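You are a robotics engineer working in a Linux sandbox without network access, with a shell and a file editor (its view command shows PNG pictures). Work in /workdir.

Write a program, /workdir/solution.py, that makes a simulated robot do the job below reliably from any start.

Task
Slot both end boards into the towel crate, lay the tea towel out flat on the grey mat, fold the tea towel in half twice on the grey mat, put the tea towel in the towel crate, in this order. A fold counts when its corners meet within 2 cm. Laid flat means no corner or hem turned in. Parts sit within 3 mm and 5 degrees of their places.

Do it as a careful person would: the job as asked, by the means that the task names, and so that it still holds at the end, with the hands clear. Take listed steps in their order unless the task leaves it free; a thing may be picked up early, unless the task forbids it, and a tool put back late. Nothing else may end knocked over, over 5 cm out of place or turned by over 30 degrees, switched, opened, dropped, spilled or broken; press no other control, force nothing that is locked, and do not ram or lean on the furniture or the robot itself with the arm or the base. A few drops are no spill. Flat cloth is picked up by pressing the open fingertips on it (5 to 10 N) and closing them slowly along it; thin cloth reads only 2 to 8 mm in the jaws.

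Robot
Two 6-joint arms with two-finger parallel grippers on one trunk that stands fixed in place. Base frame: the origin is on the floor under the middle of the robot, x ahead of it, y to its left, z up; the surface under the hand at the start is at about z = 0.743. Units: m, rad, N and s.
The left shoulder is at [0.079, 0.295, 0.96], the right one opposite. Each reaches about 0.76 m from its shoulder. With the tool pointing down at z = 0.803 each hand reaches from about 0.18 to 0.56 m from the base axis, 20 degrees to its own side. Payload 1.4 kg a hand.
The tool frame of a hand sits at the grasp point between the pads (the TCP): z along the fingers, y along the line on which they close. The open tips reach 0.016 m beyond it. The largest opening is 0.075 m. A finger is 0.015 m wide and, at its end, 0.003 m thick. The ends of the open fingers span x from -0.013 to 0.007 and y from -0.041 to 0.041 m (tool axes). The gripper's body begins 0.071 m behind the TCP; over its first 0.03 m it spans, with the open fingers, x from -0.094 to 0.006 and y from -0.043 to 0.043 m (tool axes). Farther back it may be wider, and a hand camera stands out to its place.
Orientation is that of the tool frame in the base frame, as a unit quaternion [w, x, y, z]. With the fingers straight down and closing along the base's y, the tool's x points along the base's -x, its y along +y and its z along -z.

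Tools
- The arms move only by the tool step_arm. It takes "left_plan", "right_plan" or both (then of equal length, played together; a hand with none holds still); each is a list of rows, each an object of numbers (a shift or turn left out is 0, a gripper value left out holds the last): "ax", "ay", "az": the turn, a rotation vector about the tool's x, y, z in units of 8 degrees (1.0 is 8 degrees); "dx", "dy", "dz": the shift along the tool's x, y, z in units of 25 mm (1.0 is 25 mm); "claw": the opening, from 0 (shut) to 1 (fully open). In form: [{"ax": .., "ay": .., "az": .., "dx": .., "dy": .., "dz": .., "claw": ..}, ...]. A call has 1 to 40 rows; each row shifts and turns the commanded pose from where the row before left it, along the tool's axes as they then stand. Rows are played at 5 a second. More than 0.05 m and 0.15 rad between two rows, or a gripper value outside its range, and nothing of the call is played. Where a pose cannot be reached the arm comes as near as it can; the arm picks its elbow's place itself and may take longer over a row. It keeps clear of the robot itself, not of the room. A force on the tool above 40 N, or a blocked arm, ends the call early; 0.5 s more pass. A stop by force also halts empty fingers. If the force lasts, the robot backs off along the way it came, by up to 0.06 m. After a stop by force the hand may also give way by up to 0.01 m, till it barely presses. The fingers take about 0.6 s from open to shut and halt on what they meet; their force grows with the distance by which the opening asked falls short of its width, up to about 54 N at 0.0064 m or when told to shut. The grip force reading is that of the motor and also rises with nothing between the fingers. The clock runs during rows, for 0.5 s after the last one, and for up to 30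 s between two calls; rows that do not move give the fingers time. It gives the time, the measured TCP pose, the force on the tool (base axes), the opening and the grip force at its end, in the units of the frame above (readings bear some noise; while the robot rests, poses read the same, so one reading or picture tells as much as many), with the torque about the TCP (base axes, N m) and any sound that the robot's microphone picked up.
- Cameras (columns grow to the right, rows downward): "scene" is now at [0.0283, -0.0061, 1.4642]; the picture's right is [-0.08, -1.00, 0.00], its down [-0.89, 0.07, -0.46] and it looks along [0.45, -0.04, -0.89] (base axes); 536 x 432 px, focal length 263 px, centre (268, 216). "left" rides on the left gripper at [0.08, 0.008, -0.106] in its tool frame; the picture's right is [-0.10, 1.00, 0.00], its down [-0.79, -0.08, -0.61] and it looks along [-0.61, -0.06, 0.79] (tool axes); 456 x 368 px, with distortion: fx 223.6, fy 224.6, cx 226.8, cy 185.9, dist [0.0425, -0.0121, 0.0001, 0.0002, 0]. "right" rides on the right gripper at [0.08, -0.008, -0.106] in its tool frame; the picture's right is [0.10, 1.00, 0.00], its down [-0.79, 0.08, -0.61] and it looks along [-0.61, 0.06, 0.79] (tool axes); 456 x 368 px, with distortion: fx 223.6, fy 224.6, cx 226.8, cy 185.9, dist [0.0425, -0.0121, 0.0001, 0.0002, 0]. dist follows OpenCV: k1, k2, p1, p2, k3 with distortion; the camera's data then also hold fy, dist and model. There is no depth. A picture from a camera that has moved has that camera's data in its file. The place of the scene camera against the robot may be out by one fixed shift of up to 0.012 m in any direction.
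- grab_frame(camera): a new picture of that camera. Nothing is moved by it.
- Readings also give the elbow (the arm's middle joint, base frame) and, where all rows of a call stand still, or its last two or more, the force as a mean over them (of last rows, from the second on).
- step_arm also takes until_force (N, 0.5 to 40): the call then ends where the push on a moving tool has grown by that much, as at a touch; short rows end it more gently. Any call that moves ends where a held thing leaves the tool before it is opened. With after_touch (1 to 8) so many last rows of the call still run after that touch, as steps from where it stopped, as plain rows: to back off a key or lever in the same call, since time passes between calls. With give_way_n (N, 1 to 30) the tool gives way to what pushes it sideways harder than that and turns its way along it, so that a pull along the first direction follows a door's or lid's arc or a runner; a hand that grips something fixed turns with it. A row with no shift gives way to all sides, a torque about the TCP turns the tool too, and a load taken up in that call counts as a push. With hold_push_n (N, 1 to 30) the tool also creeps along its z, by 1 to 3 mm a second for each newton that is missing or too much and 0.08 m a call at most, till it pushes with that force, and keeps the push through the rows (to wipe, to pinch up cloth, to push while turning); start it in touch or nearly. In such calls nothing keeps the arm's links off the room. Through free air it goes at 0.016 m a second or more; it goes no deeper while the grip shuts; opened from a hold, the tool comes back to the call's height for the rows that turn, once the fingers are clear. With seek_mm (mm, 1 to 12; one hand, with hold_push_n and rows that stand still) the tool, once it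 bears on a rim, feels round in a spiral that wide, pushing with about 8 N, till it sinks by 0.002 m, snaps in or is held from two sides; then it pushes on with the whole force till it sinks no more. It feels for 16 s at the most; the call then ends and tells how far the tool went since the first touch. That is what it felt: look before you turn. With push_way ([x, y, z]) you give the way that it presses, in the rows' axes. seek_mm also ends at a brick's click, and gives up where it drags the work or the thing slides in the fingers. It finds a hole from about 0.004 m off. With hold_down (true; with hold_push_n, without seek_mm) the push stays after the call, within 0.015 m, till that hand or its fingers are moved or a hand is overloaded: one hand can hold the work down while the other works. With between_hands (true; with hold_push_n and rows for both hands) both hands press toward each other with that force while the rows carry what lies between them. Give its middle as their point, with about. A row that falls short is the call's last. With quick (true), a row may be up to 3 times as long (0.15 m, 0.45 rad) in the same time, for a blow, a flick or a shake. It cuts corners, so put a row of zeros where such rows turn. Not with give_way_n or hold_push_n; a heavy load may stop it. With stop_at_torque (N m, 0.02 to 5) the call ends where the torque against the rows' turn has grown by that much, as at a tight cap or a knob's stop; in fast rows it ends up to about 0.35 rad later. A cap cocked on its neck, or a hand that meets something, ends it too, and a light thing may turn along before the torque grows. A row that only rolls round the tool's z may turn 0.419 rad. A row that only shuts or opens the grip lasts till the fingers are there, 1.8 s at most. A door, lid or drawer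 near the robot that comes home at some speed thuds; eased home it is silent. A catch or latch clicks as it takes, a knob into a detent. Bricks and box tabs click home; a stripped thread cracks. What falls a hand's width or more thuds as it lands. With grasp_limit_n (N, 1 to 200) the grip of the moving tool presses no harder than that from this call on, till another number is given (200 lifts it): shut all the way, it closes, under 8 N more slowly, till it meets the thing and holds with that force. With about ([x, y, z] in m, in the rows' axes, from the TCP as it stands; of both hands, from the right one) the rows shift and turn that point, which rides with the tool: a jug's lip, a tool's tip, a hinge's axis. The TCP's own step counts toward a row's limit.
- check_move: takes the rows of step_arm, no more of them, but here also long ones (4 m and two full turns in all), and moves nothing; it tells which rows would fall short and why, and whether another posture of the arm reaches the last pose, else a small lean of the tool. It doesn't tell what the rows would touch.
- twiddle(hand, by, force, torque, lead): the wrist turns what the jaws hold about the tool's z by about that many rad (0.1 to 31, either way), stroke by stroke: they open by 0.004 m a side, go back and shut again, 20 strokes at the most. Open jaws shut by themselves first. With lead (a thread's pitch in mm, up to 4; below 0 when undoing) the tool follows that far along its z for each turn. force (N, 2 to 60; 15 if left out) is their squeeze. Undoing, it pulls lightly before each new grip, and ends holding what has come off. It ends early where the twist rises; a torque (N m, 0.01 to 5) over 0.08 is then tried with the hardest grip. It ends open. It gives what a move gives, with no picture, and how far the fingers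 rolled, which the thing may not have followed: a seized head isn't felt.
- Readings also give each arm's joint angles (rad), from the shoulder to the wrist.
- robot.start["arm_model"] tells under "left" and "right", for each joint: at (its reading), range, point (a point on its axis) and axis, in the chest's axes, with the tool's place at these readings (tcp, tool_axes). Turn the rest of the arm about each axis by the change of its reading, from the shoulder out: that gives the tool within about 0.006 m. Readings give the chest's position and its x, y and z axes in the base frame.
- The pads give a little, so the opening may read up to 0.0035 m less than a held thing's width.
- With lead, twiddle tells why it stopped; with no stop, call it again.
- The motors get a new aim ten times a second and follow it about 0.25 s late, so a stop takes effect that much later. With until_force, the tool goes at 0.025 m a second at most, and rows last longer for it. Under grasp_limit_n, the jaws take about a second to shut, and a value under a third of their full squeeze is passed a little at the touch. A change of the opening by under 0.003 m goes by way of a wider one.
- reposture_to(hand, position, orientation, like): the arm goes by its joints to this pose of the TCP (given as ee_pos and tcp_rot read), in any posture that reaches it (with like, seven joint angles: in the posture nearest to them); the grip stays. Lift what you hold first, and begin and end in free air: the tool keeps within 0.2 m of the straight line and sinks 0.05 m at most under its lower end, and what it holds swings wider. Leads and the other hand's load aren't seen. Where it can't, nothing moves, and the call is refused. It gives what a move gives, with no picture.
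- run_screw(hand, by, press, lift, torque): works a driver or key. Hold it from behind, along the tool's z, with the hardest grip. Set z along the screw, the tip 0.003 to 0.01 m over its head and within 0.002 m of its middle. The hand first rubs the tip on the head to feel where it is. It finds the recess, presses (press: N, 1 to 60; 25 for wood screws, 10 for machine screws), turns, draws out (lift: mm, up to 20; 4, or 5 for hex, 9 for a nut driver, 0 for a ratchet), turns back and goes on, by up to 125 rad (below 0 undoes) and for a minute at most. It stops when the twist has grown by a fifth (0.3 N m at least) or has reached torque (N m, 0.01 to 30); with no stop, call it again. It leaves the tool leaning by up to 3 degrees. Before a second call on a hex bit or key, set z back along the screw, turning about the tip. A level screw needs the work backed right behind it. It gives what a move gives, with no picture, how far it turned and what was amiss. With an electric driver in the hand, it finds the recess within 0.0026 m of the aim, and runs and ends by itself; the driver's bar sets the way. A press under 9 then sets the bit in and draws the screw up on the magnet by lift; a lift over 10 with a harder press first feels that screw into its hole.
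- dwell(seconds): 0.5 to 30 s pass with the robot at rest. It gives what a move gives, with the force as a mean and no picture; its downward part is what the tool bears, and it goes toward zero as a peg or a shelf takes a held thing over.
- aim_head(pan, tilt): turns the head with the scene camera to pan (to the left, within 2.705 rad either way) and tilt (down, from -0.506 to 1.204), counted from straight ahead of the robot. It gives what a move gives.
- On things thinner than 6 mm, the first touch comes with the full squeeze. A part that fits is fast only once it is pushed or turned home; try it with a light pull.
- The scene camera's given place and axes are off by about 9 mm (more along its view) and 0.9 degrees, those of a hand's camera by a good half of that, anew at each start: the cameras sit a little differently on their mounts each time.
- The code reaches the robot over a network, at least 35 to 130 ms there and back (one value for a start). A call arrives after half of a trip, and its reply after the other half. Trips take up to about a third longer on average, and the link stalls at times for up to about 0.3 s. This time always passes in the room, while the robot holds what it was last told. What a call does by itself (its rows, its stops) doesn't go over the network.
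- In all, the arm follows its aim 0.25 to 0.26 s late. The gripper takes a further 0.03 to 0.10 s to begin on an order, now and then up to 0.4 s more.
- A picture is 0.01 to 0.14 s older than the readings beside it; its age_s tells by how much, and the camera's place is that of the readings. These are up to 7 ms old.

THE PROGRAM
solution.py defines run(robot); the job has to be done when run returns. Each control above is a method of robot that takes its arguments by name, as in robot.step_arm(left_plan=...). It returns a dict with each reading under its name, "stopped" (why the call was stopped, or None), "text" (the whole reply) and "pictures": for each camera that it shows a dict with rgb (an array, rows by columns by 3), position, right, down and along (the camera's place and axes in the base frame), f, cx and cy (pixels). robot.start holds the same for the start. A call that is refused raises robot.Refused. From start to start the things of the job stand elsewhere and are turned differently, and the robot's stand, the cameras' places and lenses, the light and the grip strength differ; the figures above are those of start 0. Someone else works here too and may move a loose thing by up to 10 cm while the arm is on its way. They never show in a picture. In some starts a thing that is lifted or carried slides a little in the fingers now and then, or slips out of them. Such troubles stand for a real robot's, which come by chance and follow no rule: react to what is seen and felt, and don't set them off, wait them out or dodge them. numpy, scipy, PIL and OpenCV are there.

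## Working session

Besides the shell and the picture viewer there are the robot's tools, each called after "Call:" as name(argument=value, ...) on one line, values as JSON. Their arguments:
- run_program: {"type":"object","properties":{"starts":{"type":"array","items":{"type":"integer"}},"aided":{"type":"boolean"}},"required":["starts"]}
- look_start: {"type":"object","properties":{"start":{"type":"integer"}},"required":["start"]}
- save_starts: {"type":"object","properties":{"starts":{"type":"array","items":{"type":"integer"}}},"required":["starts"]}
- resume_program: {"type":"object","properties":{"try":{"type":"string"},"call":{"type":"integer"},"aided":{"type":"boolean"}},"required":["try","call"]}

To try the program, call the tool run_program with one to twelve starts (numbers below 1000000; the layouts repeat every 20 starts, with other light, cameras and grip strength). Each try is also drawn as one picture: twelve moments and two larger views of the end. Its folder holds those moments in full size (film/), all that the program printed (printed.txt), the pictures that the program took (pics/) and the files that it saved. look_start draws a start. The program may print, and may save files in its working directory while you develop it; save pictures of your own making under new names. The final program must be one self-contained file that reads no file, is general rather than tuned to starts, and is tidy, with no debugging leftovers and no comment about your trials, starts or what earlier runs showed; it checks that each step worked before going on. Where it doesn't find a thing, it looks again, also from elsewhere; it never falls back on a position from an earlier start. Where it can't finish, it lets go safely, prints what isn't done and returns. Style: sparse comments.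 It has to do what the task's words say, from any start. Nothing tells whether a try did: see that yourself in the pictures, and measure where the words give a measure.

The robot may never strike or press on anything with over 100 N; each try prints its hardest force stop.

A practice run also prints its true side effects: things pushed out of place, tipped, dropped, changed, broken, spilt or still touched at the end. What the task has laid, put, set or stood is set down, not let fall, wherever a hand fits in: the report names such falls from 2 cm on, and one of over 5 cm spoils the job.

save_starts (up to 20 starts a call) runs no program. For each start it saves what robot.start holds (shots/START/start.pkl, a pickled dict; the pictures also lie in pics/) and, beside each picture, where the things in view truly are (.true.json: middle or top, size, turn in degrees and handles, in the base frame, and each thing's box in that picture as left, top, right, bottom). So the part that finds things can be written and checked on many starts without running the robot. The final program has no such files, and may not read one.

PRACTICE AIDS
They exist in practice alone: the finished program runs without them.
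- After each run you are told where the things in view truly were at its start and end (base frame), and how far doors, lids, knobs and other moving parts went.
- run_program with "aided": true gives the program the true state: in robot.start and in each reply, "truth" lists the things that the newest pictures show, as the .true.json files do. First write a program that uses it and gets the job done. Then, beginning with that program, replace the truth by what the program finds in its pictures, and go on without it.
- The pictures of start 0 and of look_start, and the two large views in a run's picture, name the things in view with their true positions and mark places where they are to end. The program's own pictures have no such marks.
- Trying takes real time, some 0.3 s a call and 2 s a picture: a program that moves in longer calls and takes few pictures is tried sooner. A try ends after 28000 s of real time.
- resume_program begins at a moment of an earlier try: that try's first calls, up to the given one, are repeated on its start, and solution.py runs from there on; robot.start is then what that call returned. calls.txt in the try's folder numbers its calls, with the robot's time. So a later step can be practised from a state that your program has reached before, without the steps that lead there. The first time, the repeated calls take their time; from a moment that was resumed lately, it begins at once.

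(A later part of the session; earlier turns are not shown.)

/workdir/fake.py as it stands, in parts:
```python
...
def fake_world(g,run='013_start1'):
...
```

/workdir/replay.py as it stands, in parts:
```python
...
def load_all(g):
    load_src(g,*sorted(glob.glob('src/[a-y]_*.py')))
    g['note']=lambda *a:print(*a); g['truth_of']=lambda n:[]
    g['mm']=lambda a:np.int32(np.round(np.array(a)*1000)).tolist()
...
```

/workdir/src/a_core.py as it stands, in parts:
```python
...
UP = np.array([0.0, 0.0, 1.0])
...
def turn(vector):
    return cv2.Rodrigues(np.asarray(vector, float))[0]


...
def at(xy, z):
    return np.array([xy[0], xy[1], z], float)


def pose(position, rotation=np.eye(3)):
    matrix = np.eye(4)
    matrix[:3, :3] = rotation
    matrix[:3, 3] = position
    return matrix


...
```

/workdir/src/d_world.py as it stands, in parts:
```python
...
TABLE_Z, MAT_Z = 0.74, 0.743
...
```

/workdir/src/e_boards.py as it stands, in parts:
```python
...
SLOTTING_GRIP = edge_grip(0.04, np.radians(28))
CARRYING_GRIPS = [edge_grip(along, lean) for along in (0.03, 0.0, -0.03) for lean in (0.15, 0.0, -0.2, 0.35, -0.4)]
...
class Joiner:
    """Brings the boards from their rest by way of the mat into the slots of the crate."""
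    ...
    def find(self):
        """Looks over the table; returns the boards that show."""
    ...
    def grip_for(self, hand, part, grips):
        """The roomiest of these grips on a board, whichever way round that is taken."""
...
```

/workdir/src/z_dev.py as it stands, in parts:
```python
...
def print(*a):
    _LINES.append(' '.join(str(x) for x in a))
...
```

```bash
cd /workdir && cat src/g_spread.py src/h_fold.py src/z_dev.py; cat tmp/x5.py tmp/x6.py
```

```text
# ---------------------------------------------------------------- laying the towel out

def corner_holds(corner, width, along=None):
    """Holds that pinch a corner along either hem or between them, the cheaper the nearer to a given way."""
    holds = []
    for side in (-1, 0, 1):
        inward = level(heading(corner.inward) + side * np.pi / 4)
        aside = level(heading(corner.inward) - side * np.pi / 4) * (V['inset'] if side else 0.003)
        cost = 0.0 if along is None else 5 * (1 - inward @ along)
        holds.append(Hold(corner.point + inward * (V['margin'] + width) + aside, inward, width, corner, cost))
    return holds


def rough_holds(outline, rim_point):
    """Wide holds just inside a point of the rim, or on a corner there."""
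    near = outline.points[np.linalg.norm(outline.points - rim_point, axis=1) < 0.06]
    mark = Corner(rim_point, unit(near.mean(0) - rim_point), 0.0)
    ways = [level(heading(mark.inward) + turned) for turned in np.arange(-2, 2) * np.pi / 4]
    holds = [Hold(rim_point + (0.024 + 0.01 * way @ mark.inward) * mark.inward + 0.03 * way, way, 0.06, mark, 1.3 - 0.3 * way @ mark.inward)
             for way in ways]
    for corner in outline.corners:
        if corner.quality > 0.4 and norm(corner.point - rim_point) < 0.04:
            holds += corner_holds(corner, V['width'])
    return holds


class Sheet:
    """The corners of a towel that lies open with its long hems across the robot's front."""

    def __init__(self, outline):
        self.centre = outline.points.mean(0)
        self.near, self.far = {}, {}
        for corner in sorted(outline.corners, key=lambda corner: corner.quality):
            if corner.quality > 0.5 and corner.inward @ unit(self.centre - corner.point) > 0.7:
                (self.near if corner.inward[0] > 0 else self.far)["left" if corner.inward[1] < 0 else "right"] = corner
        self.hems = [hem for hem in (self.near, self.far) if self.straight(hem)]
        self.flat = (len(self.hems) == 2 and outline.area > 0.94 * TOWEL.prod()
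                     and all(abs(norm(self.far[hand].point - self.near[hand].point) - TOWEL[1]) < 0.015 for hand in HANDS))

    @staticmethod
    def straight(hem):
        if len(hem) < 2:
            return False
        way = hem["left"].point - hem["right"].point
        return -0.05 < norm(way) - TOWEL[0] < 0.025 and all(abs(SIDE[hand] * hem[hand].inward @ unit(way) + 0.707) < 0.2 for hand in HANDS)


class Spreader:
    """Opens the towel by hanging it from ever better holds and drawing it over the mat."""

    def __init__(self, hands):
        self.hands, self.world, self.body = hands, hands.world, hands.body
        self.middle = self.world.frames["mat"][:3, 3] + (0, 0.01, 0)
        self.chance = np.random.default_rng(0)

    def take_anywhere(self, outline):
        centre = outline.points.mean(0)
        best = None, np.inf
        for angle in np.arange(8) * np.pi / 4:
            point = outline.rim[(outline.rim @ level(angle)).argmax()]
            hand = HANDS[int(point[1] < 0)]
            holds, cost = self.hands.choose({hand: rough_holds(outline, point)})
            cost += 3 * abs(norm((point - self.body.arms[hand].base)[:2]) - 0.4) - 10 * norm(point - centre) + self.chance.random()
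            best = min(best, (holds, cost), key=lambda option: option[1])
        if best[0] is None:
            raise Failed("the towel is out of reach")
        self.hands.pinch(best[0])
        return next(iter(best[0]))

    def trail(self, hand):
        """Hangs the towel from one hand and draws it over the mat; the other hand takes the corner that trails."""
        hands, side, y = self.hands, SIDE[hand], self.middle[1]
        start = hands.tip(hand)
        hands.carry({hand: [at(start, max(start[2], 0.9)), (0.46, start[1], 1.13), (0.5, y + side * 0.1, 1.23), (0.5, y - side * 0.03, 1.2)]},
                    {hand: downward(-side * 0.7)}, 0.22)
        hands.carry({hand: [(0.5, y - side * 0.03, 1.14), (0.46, y + side * 0.12, 1.02), (0.42, y + side * 0.27, 0.92),
                            (0.41, y + side * 0.38, 0.9)]}, {hand: downward()}, 0.15)
        for _ in range(3):
            outline, tip = hands.outline(), hands.tip(hand)
            tail = outline.rim[(outline.rim[:, 1] * side).argmin()]
            short = side * (y - tail[1])
            if short < 0.0 or abs(tip[1]) > 0.5:
                break
            hands.carry({hand: [tip + (0, side * (short + 0.04), 0)]}, {hand: downward()}, 0.12)
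        hands.pinch(hands.chosen({OTHER[hand]: rough_holds(outline, tail)}))

    def draw(self, line, span, rotations=dict.fromkeys(HANDS, downward()), speed=0.18):
        self.hands.carry({hand: np.add(line, (0, SIDE[hand] * span / 2, 0)) for hand in HANDS}, rotations, speed)

    def hang(self, rotations=dict.fromkeys(HANDS, downward())):
        """Lifts the towel between both hands."""
        tips = {hand: self.hands.tip(hand) for hand in HANDS}
        centre, across = sum(tips.values()) / 2, tips["left"] - tips["right"]
        turned, half = wrap(heading(across) - np.pi / 2), norm(across) / 2 - 0.003
        lines = {hand: [at(centre + share ** 1.5 * ((0.46, self.middle[1], 0) - centre), centre[2] + share * (1.1 - centre[2]))
                        + SIDE[hand] * half * level(np.pi / 2 + turned * (1 - share)) for share in np.linspace(0, 1, 7)[1:]]
                 for hand in HANDS}
        self.hands.carry(lines, rotations)

    def lay(self, span, x, y, rotations=dict.fromkeys(HANDS, downward())):
        """Lowers the hanging towel while drawing it over the mat till the hands are at x."""
        line = np.linspace((0.62 if x < self.middle[0] else 0.25, y, MAT_Z + TOWEL[1] + 0.01), (x, y, MAT_Z + 0.02), 9)
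        line[:, 2] -= 0.02 * np.sin(np.linspace(0, np.pi, 9))
        self.draw([line[0] + UP * 0.02], span, rotations, 0.12)
        self.body.look('scene')
        self.draw(line, span, rotations, 0.14)

    def take_neighbour(self, hand):
        """Lets go, and pinches the corner at the end of the long hem that runs from the other hand."""
        hands = self.hands
        released, held = (at(hands.tip(which), CLOTH_Z) for which in (hand, OTHER[hand]))
        hands.let_go([hand])
        self.body.park([hand])
        outline = hands.outline()
        corners = [corner.point for corner in outline.corners
                   if corner.quality > 0.3 and corner.point[0] > released[0] + 0.1 and norm(corner.point - held) > 0.31]
        note('neighbours', [(mm(c.point), round(c.quality, 2), round(norm(c.point - held), 2)) for c in outline.corners])
        points = np.array(corners) if corners else outline.rim
        hands.pinch(hands.chosen({hand: rough_holds(outline, points[(points @ (1, 0.5 * SIDE[hand], 0)).argmax()])}))

    def open_up(self, outline):
        """From any heap to a towel that lies about open."""
        hands, hand = self.hands, self.take_anywhere(outline)
        for _ in range(4):
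            self.trail(hand)
            self.hang()
            if hands.tauten() > 0.36:
                self.lay(hands.span(), 0.3, self.middle[1] + 0.03)
                self.take_neighbour(hand)
                self.hang()
                if 0.3 < hands.tauten() < TOWEL[0]:
                    self.lay(hands.span(), 0.59, self.middle[1])
                    hands.let_go(HANDS)
                    return
                hand = OTHER[hand]
            self.body.jaws({hand: OPENING})
            self.body.park([hand])
            hand = OTHER[hand]
        raise Failed("the towel does not come open")

    def relay(self, hem):
        """Takes a straight hem by its corners and lays the towel down anew, the same face up."""
        hands = self.hands
        inward = unit(sum(corner.inward for corner in hem.values()))
        holds = hands.chosen({hand: corner_holds(hem[hand], V['width'], unit(inward * min(V['kind'], 1) - SIDE[hand] * level(np.pi / 2) * min(2 - V['kind'], 1))) for hand in HANDS})
        hands.pinch(holds)
        ends = {hand: hold.mark.point for hand, hold in holds.items()}
        spin = turn(UP * wrap(np.pi / 2 - heading(ends["left"] - ends["right"])))
        goal = at(self.middle + (-0.195 if inward[0] > 0 else 0.13, 0, 0), CLOTH_Z)
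        holds = hands.chosen({hand: [Hold(goal + spin @ (hold.point - sum(ends.values()) / 2), spin @ hold.inward, hold.width, sides=hold.sides)]
                              for hand, hold in holds.items()})
        rotations = {hand: hold.rotation for hand, hold in holds.items()}
        self.hang(rotations)
        self.lay(norm(holds["left"].point - holds["right"].point), *(holds["left"].point + holds["right"].point)[:2] / 2, rotations)
        hands.unpinch(holds)

    def put_down(self):
        """Lays whatever is held on the mat and lets go."""
        hands = self.hands
        held = [hand for hand in HANDS if hands.holds(hand)]
        if len(held) == 1 and hands.tip(held[0])[2] > 0.8:
            hand = held[0]
            self.body.park([OTHER[hand]])
            line = np.linspace((0.45, self.middle[1] - SIDE[hand] * 0.05, 1.05), (0.36, self.middle[1] + SIDE[hand] * 0.17, 0.77), 4)
            hands.carry({hand: line}, {hand: downward()})
        elif held and hands.tip(held[0])[2] > 0.8:
            self.lay(min(hands.span(), 0.42), 0.32, self.middle[1])
        if held:
            hands.let_go(held)


# ---------------------------------------------------------------- folding and stowing

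def arch(start, end, height):
    angles = np.linspace(0, np.pi, 13)[2:-1, None]
    line = start + (end - start) * (1 - np.cos(angles)) / 2 + UP * height * np.sin(angles)
    return [*line, end + UP * 0.015]


def end_of(outline, way):
    """The middle of that end of a folded towel that lies in a direction."""
    along = outline.points @ way
    band = outline.points[(along > along.max() - 0.05) & (along < along.max() - 0.025)]
    across = np.cross(UP, way)
    middle = ((band @ across).min() + (band @ across).max()) / 2
    line = outline.points[np.abs(outline.points @ across - middle) < 0.01]
    return Corner(at(way * (line @ way).max() + across * middle, CLOTH_Z), -way, 0.0)


class Folder:
    def __init__(self, hands):
        self.hands, self.world, self.body = hands, hands.world, hands.body

    def fold_lengthwise(self, sheet):
        hands = self.hands
        way = unit(sum(sheet.near[hand].point - sheet.far[hand].point for hand in HANDS))
        mirror = np.eye(3) - 2 * np.outer(way, way)
        holds = hands.chosen({hand: corner_holds(sheet.far[hand], V['width'], unit(way * min(V['kind'], 1) - SIDE[hand] * level(np.pi / 2) * min(2 - V['kind'], 1))) for hand in HANDS})
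        hands.pinch(holds)
        goals = hands.chosen({hand: [Hold(sheet.near[hand].point + mirror @ (hold.point - hold.mark.point),
                                          turn(UP * turned) @ mirror @ hold.inward, hold.width, cost=2 * abs(turned), sides=hold.sides * (-1 if hold.inward @ way > 0.4 else 1))
                                     for turned in np.radians(range(-45, 46, 15))] for hand, hold in holds.items()})
        hands.carry({hand: arch(holds[hand].point, goals[hand].point, 0.085) for hand in HANDS}, {hand: goals[hand].rotation for hand in HANDS}, 0.1)
        self.body.look('left'); self.body.look('right')
        hands.unpinch(goals, V['sweep'])

    def take_end(self, hand, end):
        holds = self.hands.chosen({hand: [Hold(end.point + end.inward * (V['edge'] + V['width']), end.inward, V['width'], end)]}, V['tilt'])
        self.hands.pinch(holds)
        self.body.look(hand)
        return holds[hand]

    def fold_across(self, outline):
        hands, way = self.hands, level(np.pi / 2)
        hold = self.take_end("left", end_of(outline, way))
        flap = norm(hold.point - hold.mark.point)
        top = at((hold.point[0], self.world.frames["mat"][1, 3] - 0.03 + TOWEL[0] - flap - 0.04), MAT_Z + 0.1)
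        hands.carry({"left": np.linspace(hands.tip("left"), top, 4)}, {"left": hold.rotation}, 0.08)
        end = end_of(hands.outline(), -way)
        goals = hands.chosen({"left": [Hold(end.point + end.inward * flap, end.inward, hold.width, sides=-hold.sides)]})
        line = np.linspace(top, goals["left"].point + UP * 0.02, 9) + np.outer(np.sin(np.linspace(0, np.pi, 9)), UP * 0.08)
        hands.carry({"left": line}, {"left": goals["left"].rotation}, 0.1)
        self.body.look('left'); self.body.look('scene')
        hands.unpinch(goals, V['sweep'])

    def stow(self, outline):
        hands = self.hands
        hold = self.take_end("right", end_of(outline, level(-np.pi / 2)))
        crate = self.world.frames["crate"][:3, 3]
        goal = Hold(crate + (-0.07, 0, 0), level(0), hold.width)
        goal.point[2] = TABLE_Z + PLANK + 0.004
        goal.rotation = downward(-np.pi / 2)
        hands.carry({"right": [hold.point + (0, 0.05, 0.12), hold.point + (0, 0.07, 0.22), hold.point + (0.05, 0, 0.3)]}, {"right": downward()}, 0.1)
        self.body.look('scene')
        hands.carry({"right": np.linspace(hands.tip("right"), goal.point + (0.17, 0, 0.3), 5)}, {"right": goal.rotation}, 0.12)
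        hands.carry({"right": np.linspace(goal.point + (0.18, 0, 0.2), goal.point + UP * 0.02, 6)}, {"right": goal.rotation}, 0.1)
        hands.unpinch({"right": goal})

import pickle as _pickle, time as _time, traceback as _tb
class _Spy:
    def __init__(s, robot):
        s.r=robot; s.start=robot.start; s.Refused=robot.Refused; s.log=[('start',{},robot.start)]; s.n=0; s.time=0; s.truth=robot.start.get('truth')
        if 'arm_model' not in s.start: s.start['arm_model']=_ARM_MODEL
    def __getattr__(s, name):
        def call(**kw):
            out=getattr(s.r,name)(**kw); s.n+=1
            s.log.append((name,kw,{k:v for k,v in out.items() if k!='text' or out['stopped'] or 'sound' in out['text'] or len(kw)>2}))
            s.time=out.get('time',s.time)
            if 'truth' in out: s.truth=out['truth']
            return out
        return call
_run=run
import builtins as _bi
_LINES=[]
def print(*a):
    _LINES.append(' '.join(str(x) for x in a))
def note(*a):
    print(f'[{SPY.n} {SPY.time:.0f}s]',*[np.round(np.asarray(x,float),4).tolist() if isinstance(x,(np.ndarray,float,np.floating)) else x for x in a])
def run(robot):
    global SPY
    SPY=_Spy(robot); t=_time.time(); c=_time.process_time()
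    try: _run(SPY)
    except Exception: print('CRASH',_tb.format_exc()[-600:])
    _pickle.dump(SPY.log,open('log.pkl','wb'))
    _pickle.dump(_CAL,open('cals.pkl','wb'))
    open('out.txt','w').write('\n'.join(_LINES)+'\n')
    for l in _LINES:
        if l.startswith(('CRASH','Not done','Done','!')): _bi.print(l)
    _bi.print('wall',round(_time.time()-t),'cpu',round(_time.process_time()-c))
def mm(a): return np.int32(np.round(np.array(a)*1000)).tolist()
def true_frame(w):
    m=w.frames['mat']; h=heading(m[:3,0]); return m@pose([0,0,0],turn(UP*(wrap(h,np.pi/2)-h)))@pose([-.445,.07,-.74])
def towel_truth(w):
    for n,kw,o in SPY.log[::-1]:
        for t in o.get('truth',[]):
            if t['name']=='tea towel': return apply(true_frame(w),t['own_corners']),t['lies_open']
    return np.zeros((4,3)),0
def seed(): return int(abs(SPY.start['pictures']['scene']['rgb'].astype(int).sum()))
_CAL={}
def _keep(name):
    f=getattr(World,name)
    def g(w,*a,**k):
        v=f(w,*a,**k)
        _CAL[SPY.n]=dict(pose=v.pose,frames=dict(w.frames),head=w.head,mount=dict(w.mount),command=dict(w.body.command),drift={h:(d.values,d.doubt) for h,d in w.body.drift.items()})
        return v
    setattr(World,name,g)
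_keep('overview'); _keep('peek')
def restore(w,c):
    A=np.array
    w.frames={k:A(v) for k,v in c['frames'].items()}; w.head=A(c['head']); w.mount={k:A(v) for k,v in c['mount'].items()}
    for h,(v,d) in c['drift'].items(): D=w.body.drift[h]; D.values=A(v); D.doubt=A(d); D.settled=True; w.body.command[h]=A(c['command'][h])
def truth_of(name):
    return [(mm(t.get('centre',t.get('top'))),t.get('yaw'),t.get('tilt')) for t in SPY.truth or [] if t['name']==name]

def run(robot):
    b=Body(robot); w=World(b); w.survey(); w.calibrate(); J=Joiner(w)
    for _ in range(8):
        try:
            if J.advance(): note('BOARDS DONE'); break
        except Failed as e:
            note('failed',e)
            try: J.put_down()
            except Failed as e: note('failed again',e); b.jaws({h:.05 for h in HANDS}); J.hand=None
    H=Hands(w); S=Spreader(H); F=Folder(H)
    rng=np.random.default_rng(seed()); pick=lambda *a:float(rng.choice(a))
    def rep(t): c,o=towel_truth(w); note(t,mm(c),o)
    def both(t): w.peek('left'); w.peek('right'); rep(t)
    end=SPY.time+300; relays=0
    while SPY.time<end:
        try:
            b.park(); o=H.outline(); sh=Sheet(o); rep('look %.2f %d %s'%(o.area/TOWEL.prod(),len(sh.hems),sh.flat))
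            V.update(width=pick(.032,.045),margin=pick(.004,.009),push=pick(7,11),kind=pick(1,2,1,2,0),skim=pick(0,.01),sweep=pick(0,.5)); note('VAR',V)
            if sh.flat or len(sh.hems)==2 and relays>1:
                F.fold_lengthwise(sh); both('FOLD1'); b.park()
                V.update(width=pick(.045,.06),edge=pick(.006,-.008)); V['tilt']=.08*(V['edge']<0); note('VAR',V)
                F.fold_across(H.outline()); w.peek('left'); rep('FOLD2'); b.park()
                F.stow(H.outline()); w.peek('right'); rep('STOWED'); break
            elif sh.hems: relays+=1; S.relay(sh.hems[0]); both('RELAID')
            else: S.open_up(o)
        except Failed as e:
            note('failed',e)
            try: S.put_down()
            except Failed as e: note('failed again',e); b.jaws({h:.05 for h in HANDS})
    b.park(); w.overview()

def run(robot):
    b=Body(robot); w=World(b); w.survey(); w.calibrate(); J=Joiner(w)
    for _ in range(8):
        try:
            if J.advance(): print('! BOARDS DONE'); break
        except Failed as e:
            note('failed',e)
            try: J.put_down()
            except Failed as e: note('failed again',e); b.jaws({h:.05 for h in HANDS}); J.hand=None
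        if SPY.time>330: break
```

```bash
cd /workdir && cat mk py ed.py fake.py cr.py calls.py tmp/t4.py tmp/t4b.py tmp/t18.py tmp/cl.sh tmp/f.sh tmp/t7.py; ls runs runs/016* | head -50
```

```text
#!/bin/bash
cd /workdir; python3 build.py src/a_core.py src/b_motion.py src/c_edges.py src/d_world.py "$@" src/z_dev.py
#!/bin/bash
cd /workdir; rm -f tmp/v.png; PYTHONPATH=$PYTHONPATH:/workdir:/workdir/tmp exec python3 "$@"
def sub(path,old,new,count=1):
    s=open(path).read()
    assert s.count(old)>=1,(path,old[:60])
    assert count!=1 or s.count(old)==1,(path,'many',old[:60])
    open(path,'w').write(s.replace(old,new))
def cut(path,start,end,new):
    s=open(path).read(); i=s.index(start); j=len(s) if end is None else s.index(end,i+1)
    open(path,'w').write(s[:i]+new+s[j:])
# kinematic stand-in for the robot, to catch crashes before a run
from replay import *
def fake_world(g,run='013_start1'):
    L,b,w,goto=rebuild(g,run); pose,turn,Rot=g['pose'],g['turn'],g['Rotation']
    goto(3,False); b.command={h:b.told(h) for h in g['HANDS']}; w.survey(); del b.park
    class F:
        class Refused(Exception): pass
        rows=0; held=.002
        def step_arm(s,**kw):
            st=dict(b.state); st['stopped']=None; TT={}; said=0
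            assert len({len(v) for k,v in kw.items() if 'plan' in k})==1
            for h in g['HANDS']:
                T=b.told(h); TT[h]=[T]
                for r in kw.get(h+'_plan',[]):
                    d=np.array([r.get(k,0) for k in('dx','dy','dz')])*.025; a=np.radians(8)*np.array([r.get(k,0) for k in('ax','ay','az')])
                    assert np.linalg.norm(d)<.05*(1+2*('quick' in kw)) and np.linalg.norm(a)<.15,(d,a)
                    T=T@pose(d,turn(a)); TT[h].append(T)
                    if 'claw' in r: st[h+'_grip_width']=max(r['claw']*.075,s.held)
                    A=b.arms[h]; wd=st[h+'_grip_width']; e=(A.room(T),A.off_trunk(T,wd),w.off_things(b.drift[h].true(T),wd) if s.held<.005 else 1)
                    if (e[0]<.02 or min(e)<0) and said<2: said+=1; print('  tight',sys._getframe(3).f_code.co_name,sys._getframe(4).f_code.co_name,h,T[:3,3].round(3),np.round(e,3))
                x,y,z,ww=Rot.from_matrix(T[:3,:3]).as_quat(); st[h+'_tcp_rot']=[ww,x,y,z]; st[h+'_ee_pos']=T[:3,3].tolist()
            B=[np.array([b.arms[h].balls(T,0.02) for T in TT[h]]) for h in g['HANDS']]
            if g['apart'](*B).min()<0: print('  arms close',g['apart'](*B).min().round(3))
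            s.rows+=max(map(len,TT.values()))+3
            return st
        def grab_frame(s,camera): return [o for n,kw,o in L if n=='grab_frame' and kw['camera']==camera][0]
    b.robot=F()
    return L,b,w,goto,b.robot
def fake_outline(g,w,centre,size,angle=0):
    v=w.overview(); c=g['Chart'](v,g['CLOTH_Z'],(.5,-.07),(.78,1.2),.002); c.seen[:]=True
    q=(c.points-g['at'](centre,0))@g['turn'](g['UP']*angle); q=q[...,:2]+np.array(size)/2
    m=((q>0)&(q<size)).all(-1); st=(np.abs((q/.0375)%1-.5)<.13).sum(-1)
    c.rgb[:]=(88,95,101); c.rgb[m]=np.array([(215,215,210),(200,140,140),(170,60,60)])[st[m]]
    return g['Outline'](c)
# usage: cr.py cols scale run:i,j,k ...  (cropped montage)
from lib import *
ims=[];lab=[]
for a in sys.argv[3:]:
    run,I=a.split(':'); D={p[0]:p for p in pics(getlog(run))}
    for i in map(int,I.split(',')):
        im=D[i][2]['rgb']; ims.append(im[30:280,60:400] if D[i][1]!='scene' else im[90:340,100:440]); lab.append(run.split('start')[1]+':'+str(i))
mont(ims,'tmp/v.png',int(sys.argv[1]),float(sys.argv[2]),lab)
# usage: calls.py run from to
from lib import *
L=getlog(sys.argv[1])
for i in range(int(sys.argv[2]),int(sys.argv[3])+1):
    n,kw,o=L[i]
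    if n=='grab_frame': print(i,kw['camera']); continue
    H=[h for h in('left','right') if h+'_plan' in kw]
    print(i,o['time'],*[f"{h[0]}{len(kw[h+'_plan'])} {np.int32(np.round(np.array(o[h+'_ee_pos'])*1000)).tolist()} w{o[h+'_grip_width']} g{o[h+'_grip_force']} F{np.int32(o[h+'_wrist_force']).tolist()}" for h in H],(o['stopped'] or '')[:70],[f'{k}:{str(o[k])[:110]}' for k in o if 'reach' in k or 'sound' in k] or '')
from fake import *
load_all(globals()); note=lambda *a:None
L,b,w,goto,R=fake_world(globals()); t=time.time()
J=Joiner(w); P=J.find(); J.find=lambda:b.park() or P; J.sight=lambda *a:None; R.held=.007
for k in range(6):
    if J.advance(): break
print('boards',k,R.rows/5,time.time()-t); R.held=.002
H=Hands(w); S=Spreader(H); F=Folder(H); H.aim=lambda *a:None; H.tauten=lambda:.38
fo=lambda *a:fake_outline(globals(),w,*a)
o=H.outline(); Q=[fo((.45,.15),(.1,.3),.5),fo((.42,-.05),(.22,.3))]; H.outline=lambda:Q.pop(0)
S.open_up(o); print('open',R.rows/5,time.time()-t)
for k in (0,1,2):
    print('kind',k); V['kind']=k; b.park(); sh=Sheet(fo((.47,-.06),(.3,.45))); print(sh.flat); S.relay(sh.hems[0]); b.park()
    sh=Sheet(fo((.4,-.06),(.3,.45))); print('away'); S.relay(sh.hems[1]); b.park(); print('fold'); F.fold_lengthwise(sh)
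for V['edge'],V['tilt'] in ((.006,0),(-.008,.08)):
    b.park(); Q=[fo((.325,.1),(.15,.4))]; F.fold_across(fo((.325,-.06),(.15,.45))); b.park(); print('stow'); F.stow(fo((.325,.01),(.15,.225)))
print(R.rows/5,time.time()-t)
from fake import *
load_all(globals()); note=lambda *a:None
L,b,w,goto,R=fake_world(globals()); t=time.time()
J=Joiner(w); P=J.find(); J.find=lambda:b.park() or P; J.sight=lambda *a:None; R.held=.007
for k in range(6):
    if J.advance(): break
print('boards',k,R.rows/5,time.time()-t)
# usage: t18.py cols run:i,j ... ; charts of overviews
from viz import *
load_all(globals()); ims=[];lab=[]
for a in sys.argv[2:]:
    run,I=a.split(':'); L,b,w,goto=rebuild(globals(),run)
    for i in map(int,I.split(',')):
        v=goto(i); o=Outline(Chart(v,CLOTH_Z,w.frames['mat'][:3,3],(.52,.6),.002))
        try: tr=truth_at(L,i,w,globals())[0]
        except Exception: tr=None
        ims.append(draw_outline(o,1600/300/int(sys.argv[1]),tr)); lab.append(run.split('start')[1]+':'+str(i))
mont(ims,'tmp/v.png',int(sys.argv[1]),1,lab)
for r in "$@"; do echo "== $r"; sed -n '/look /,$p' runs/$r/out.txt | grep -v neighbours | uniq -f2 -w30 | sed -E "s/'//g; s/np.float64//g; s/, /,/g; s/inset: 0.012,//; s/,edge.*//; s/left/L/g; s/right/R/g; s/ [0-9]+s\]/]/" | cut -c1-150; done
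sed -E "s/'//g; s/None/-/g; s/, -?9[01].0//g; s/, 748//; s/, /,/g; s/ [0-9]+s\]/]/; s/\[\(\[405,-465\],-\)\]//; s/np.float64//g; s/left/L/g; s/right/R/g; s/,743\]/]/g" | cut -c1-${1:-140}
from lib import *
# scene pictures of runs in rows
ims=[];lab=[]
for run in sys.argv[4:]:
    P=[p for p in pics(getlog(run)) if p[1]=='scene'][int(sys.argv[1]):int(sys.argv[2])]
    for p in P: ims.append(p[2]['rgb'][70:370,70:470]); lab.append(run.split('start')[1]+':'+str(p[0]))
mont(ims,'tmp/v.png',int(sys.argv[3]),1600/400/int(sys.argv[3]),lab)
runs:
002_start0
003_start0
003_start11
003_start6
004_start0
004_start11
005_start11
005_start4
005_start7
006_start4
007_start0
007_start13
007_start16
007_start19
007_start6
007_start9
008_start0
008_start6
009_start0
009_start13
009_start4
009_start7
010_start13
011_start13
012_start2
013_start0
013_start1
013_start2
013_start3
013_start4
013_start5
013_start6
013_start7
013_start8
013_start9
014_start1
015_start10
015_start11
015_start12
015_start13
015_start14
015_start15
015_start16
015_start18
016_start0
016_start1
016_start11
016_start12
016_start13
```

View /workdir/start0/pics/000_scene.png

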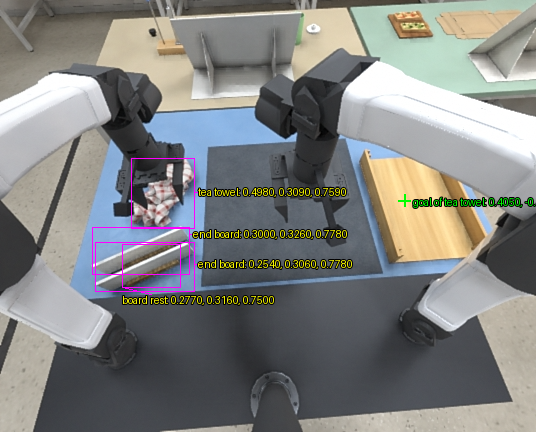

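```bash
cd /workdir && cat replay.py viz.py lib.py | head -120; cat > tmp/t30.py <<'E'
from fake import *
load_all(globals()); note=lambda *a:None
for run in ('016_start12','016_start13','016_start18','016_start0'):
    L,b,w,goto,R=fake_world(globals(),run); J=Joiner(w); P=J.find(); mat=w.frames['mat']; print(run,mat[:2,3].round(3))
    def ok(hand,fr,g):
        w.frames['x']=fr; return J.grip_for(hand,'x',[g]) is not None
    for p in P: print('   rest',''.join('#' if ok('left',w.frames[p],g) else '.' for g in CARRYING_GRIPS))
    for d,h in itertools.product(((-.085,.045),(-.07,.07),(-.05,.09),(-.085,.09)),(1.9,2.2,2.5,2.8)):
        fr=pose(at(mat[:3,3]+(*d,0),MAT_Z+.033),turn(h*UP))
        print('  ',d,h,''.join('#' if ok('left',fr,g) else '.' for g in CARRYING_GRIPS),ok('right',fr,SLOTTING_GRIP),end='\n' if h in(2.2,2.8) else '')
E
./py tmp/t30.py
```

```text
# goto(i) restores the state at picture i of a run and gives its localised view
from lib import *
SRC=['src/a_core.py','src/b_motion.py','src/c_edges.py','src/d_world.py']
def load_all(g):
    load_src(g,*sorted(glob.glob('src/[a-y]_*.py')))
    g['note']=lambda *a:print(*a); g['truth_of']=lambda n:[]
    g['mm']=lambda a:np.int32(np.round(np.array(a)*1000)).tolist()
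class Replay:
    class Refused(Exception): pass
    def __init__(s,L): s.L=L; s.n=0; s.start=L[0][2]
    def grab_frame(s,camera): return s.L[s.n][2]
    def aim_head(s,**k): return s.state
def rebuild(g,run):
    L=getlog(run); R=Replay(L)
    if 'arm_model' not in R.start: R.start['arm_model']=pickle.load(open('shots/0/start.pkl','rb'))['arm_model']
    b=g['Body'](R); w=g['World'](b); b.park=lambda *a:None
    try: C=pickle.load(open(f'runs/{run}/cals.pkl','rb'))
    except FileNotFoundError: C={}
    def goto(i,look=True):
        j=i
        while 'left_ee_pos' not in L[j][2]: j-=1
        R.state=b.state=L[j][2]; R.n=i
        if C:
            c=C[max([k for k in C if k<=i] or [min(C)])]
            w.frames=dict(c['frames']); w.head=c['head']; w.mount=c['mount']
            for h,(v,d) in c['drift'].items(): D=b.drift[h]; D.values=v; D.doubt=d; D.settled=True; b.command[h]=c['command'][h]
        if L[i][0]!='grab_frame' or not look: return
        cam=L[i][1]['camera']
        return w.overview() if cam=='scene' else w.peek(cam)
    return L,b,w,goto
from replay import *
def draw_outline(o,sc=1,truth=None):
    im=cv2.resize(o.chart.rgb.clip(0,255).astype(np.uint8),None,fx=sc,fy=sc,interpolation=cv2.INTER_CUBIC); c=lambda p:tuple(np.int32((o.chart.cell(p)[::-1]+.5)*sc))
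    im[cv2.resize((~o.chart.seen).astype(np.uint8),im.shape[1::-1],interpolation=cv2.INTER_NEAREST)>0]//=2
    for p in o.rim: cv2.circle(im,c(p),0,(0,255,0))
    for k in o.corners: cv2.line(im,c(k.point),c(k.point+.025*k.inward),(0,0,255),2); cv2.putText(im,'%.1f'%k.quality,c(k.point),0,.4,(255,255,0))
    if truth is not None:
        for p in truth: cv2.circle(im,c(p),4,(255,0,255),1)
    return im[::-1,::-1].copy() if 0 else im
def truth_at(L,i,w,g):
    while 'truth' not in L[i][2] or not [t for t in L[i][2]['truth'] if t['name']=='tea towel']: i-=1
    t=[t for t in L[i][2]['truth'] if t['name']=='tea towel'][0]; m=w.frames['mat']; h=g['heading'](m[:3,0])
    W=m@g['pose']([0,0,0],g['turn'](g['UP']*(g['wrap'](h,np.pi/2)-h)))@g['pose']([-.445,.07,-.74])
    return g['apply'](W,t['own_corners']),t['lies_open']
def draw_model(g,w,view,frames,sc=2,parts=None):
    im=cv2.resize(view.rgb,None,fx=sc,fy=sc,interpolation=cv2.INTER_CUBIC); B=[b for b in w.boxes if b.part in frames]
    for b in B:
        if parts and b.part not in parts: continue
        for p,q in b.edges():
            P=g['apply'](frames[b.part],np.linspace(p,q,int(np.linalg.norm(p-q)/.003)+2)); loc=g['apply'](g['inverse'](view.pose),P); P=P[loc[:,2]>.03]; loc=loc[loc[:,2]>.03]
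            if not len(P): continue
            px=view.project(P); d,_=g['first_hit'](B,frames,view.pose[:3,3],view.rays(px))
            for u in px[d>loc[:,2]-.001]:
                if abs(u).max()<2000: cv2.circle(im,tuple(np.int32((u+.5)*sc)),1 if sc>2 else 0,(255,0,0) if 'board' in b.part else (0,0,255),-1)
    return im
import pickle,glob,sys,time,json,cv2
import numpy as np
np.set_printoptions(precision=4,suppress=True,linewidth=170)
from tools import mont
def load_src(g,*names):
    for n in names: exec(compile(open(n).read(),n,'exec'),g)
def getlog(run): return pickle.load(open(f'/workdir/runs/{run}/log.pkl','rb'))
def pics(L):
    out=[];st=L[0][2]
    for i,(n,kw,o) in enumerate(L):
        if 'left_ee_pos' in o: st=o
        for c,p in (o.get('pictures') or {}).items(): out.append((i,c,p,st))
    return out
016_start12 [ 0.464 -0.071]
   rest ###############
   rest ###############
   (-0.085, 0.045) 1.9 .##.#.##.#..#.# True   (-0.085, 0.045) 2.2 .##.#.##.#..#.# True
   (-0.085, 0.045) 2.5 .##.#.##.#..#.# True   (-0.085, 0.045) 2.8 .##.#.##.#..#.# True
   (-0.07, 0.07) 1.9 ###.#.##.#..#.# True   (-0.07, 0.07) 2.2 .##.#.##.#..#.# True
   (-0.07, 0.07) 2.5 .##.#.##.#..#.# True   (-0.07, 0.07) 2.8 .##.#.##.#..#.# True
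   (-0.05, 0.09) 1.9 .##.#.##.#..#.# True   (-0.05, 0.09) 2.2 .##.#.##.#..#.# True
   (-0.05, 0.09) 2.5 .##.#.##.#..#.# True   (-0.05, 0.09) 2.8 .##.#.##.#..#.# True
   (-0.085, 0.09) 1.9 ###.#.##.#.##.# True   (-0.085, 0.09) 2.2 ###.#.##.#.##.# True
   (-0.085, 0.09) 2.5 ###.#.##.#.##.# True   (-0.085, 0.09) 2.8 ###.#.##.#.##.# True
016_start13 [ 0.446 -0.077]
   rest ###############
   rest ###############
   (-0.085, 0.045) 1.9 ###.#.##.#.##.# True   (-0.085, 0.045) 2.2 ###.#.##.#.##.# True
   (-0.085, 0.045) 2.5 ###.#.##.#.##.# True   (-0.085, 0.045) 2.8 ###.#.##.#.##.# True
   (-0.07, 0.07) 1.9 ###.####.#.##.# True   (-0.07, 0.07) 2.2 ###.#.##.#.##.# True
   (-0.07, 0.07) 2.5 ###.#.##.#.##.# True   (-0.07, 0.07) 2.8 ###.####.#.##.# True
   (-0.05, 0.09) 1.9 ###.####.#.##.# True   (-0.05, 0.09) 2.2 ###.#.##.#.##.# True
   (-0.05, 0.09) 2.5 ###.#.##.#.##.# True   (-0.05, 0.09) 2.8 ###.####.#.##.# True
   (-0.085, 0.09) 1.9 ########.####.# True   (-0.085, 0.09) 2.2 ###.####.#.##.# True
   (-0.085, 0.09) 2.5 ###.####.#.##.# True   (-0.085, 0.09) 2.8 ###.####.####.# True
016_start18 [ 0.457 -0.076]
   rest ###############
   rest ###############
   (-0.085, 0.045) 1.9 ###.#.##.#..#.# True   (-0.085, 0.045) 2.2 .##.#.##.#..#.# True
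   (-0.085, 0.045) 2.5 ###.#.##.#..#.# True   (-0.085, 0.045) 2.8 ###.#.##.#..#.# True
   (-0.07, 0.07) 1.9 ###.#.##.#..#.# True   (-0.07, 0.07) 2.2 ###.#.##.#..#.# True
   (-0.07, 0.07) 2.5 ###.#.##.#..#.# True   (-0.07, 0.07) 2.8 ###.#.##.#.##.# True
   (-0.05, 0.09) 1.9 ###.#.##.#..#.# True   (-0.05, 0.09) 2.2 ###.#.##.#..#.# True
   (-0.05, 0.09) 2.5 ###.#.##.#..#.# True   (-0.05, 0.09) 2.8 ###.#.##.#..#.# True
   (-0.085, 0.09) 1.9 ###.####.#.##.# True   (-0.085, 0.09) 2.2 ###.####.#.##.# True
   (-0.085, 0.09) 2.5 ###.####.#.##.# True   (-0.085, 0.09) 2.8 ###.####.#.##.# True
016_start0 [ 0.45  -0.083]
   rest ###############
   rest ###############
   (-0.085, 0.045) 1.9 ###.#.##.#..#.# True   (-0.085, 0.045) 2.2 ###.#.##.#..#.# True
   (-0.085, 0.045) 2.5 ###.#.##.#..#.# True   (-0.085, 0.045) 2.8 ###.#.##.#..#.# True
   (-0.07, 0.07) 1.9 ###.#.##.#.##.# True   (-0.07, 0.07) 2.2 ###.#.##.#..#.# True
   (-0.07, 0.07) 2.5 ###.#.##.#..#.# True   (-0.07, 0.07) 2.8 ###.#.##.#.##.# True
   (-0.05, 0.09) 1.9 ###.#.##.#.##.# True   (-0.05, 0.09) 2.2 ###.#.##.#..#.# True
   (-0.05, 0.09) 2.5 ###.#.##.#..#.# True   (-0.05, 0.09) 2.8 ###.#.##.#..#.# True
   (-0.085, 0.09) 1.9 ###.####.#.##.# True   (-0.085, 0.09) 2.2 ###.####.#.##.# True
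   (-0.085, 0.09) 2.5 ###.####.#.##.# True   (-0.085, 0.09) 2.8 ###.####.#.##.# True
```

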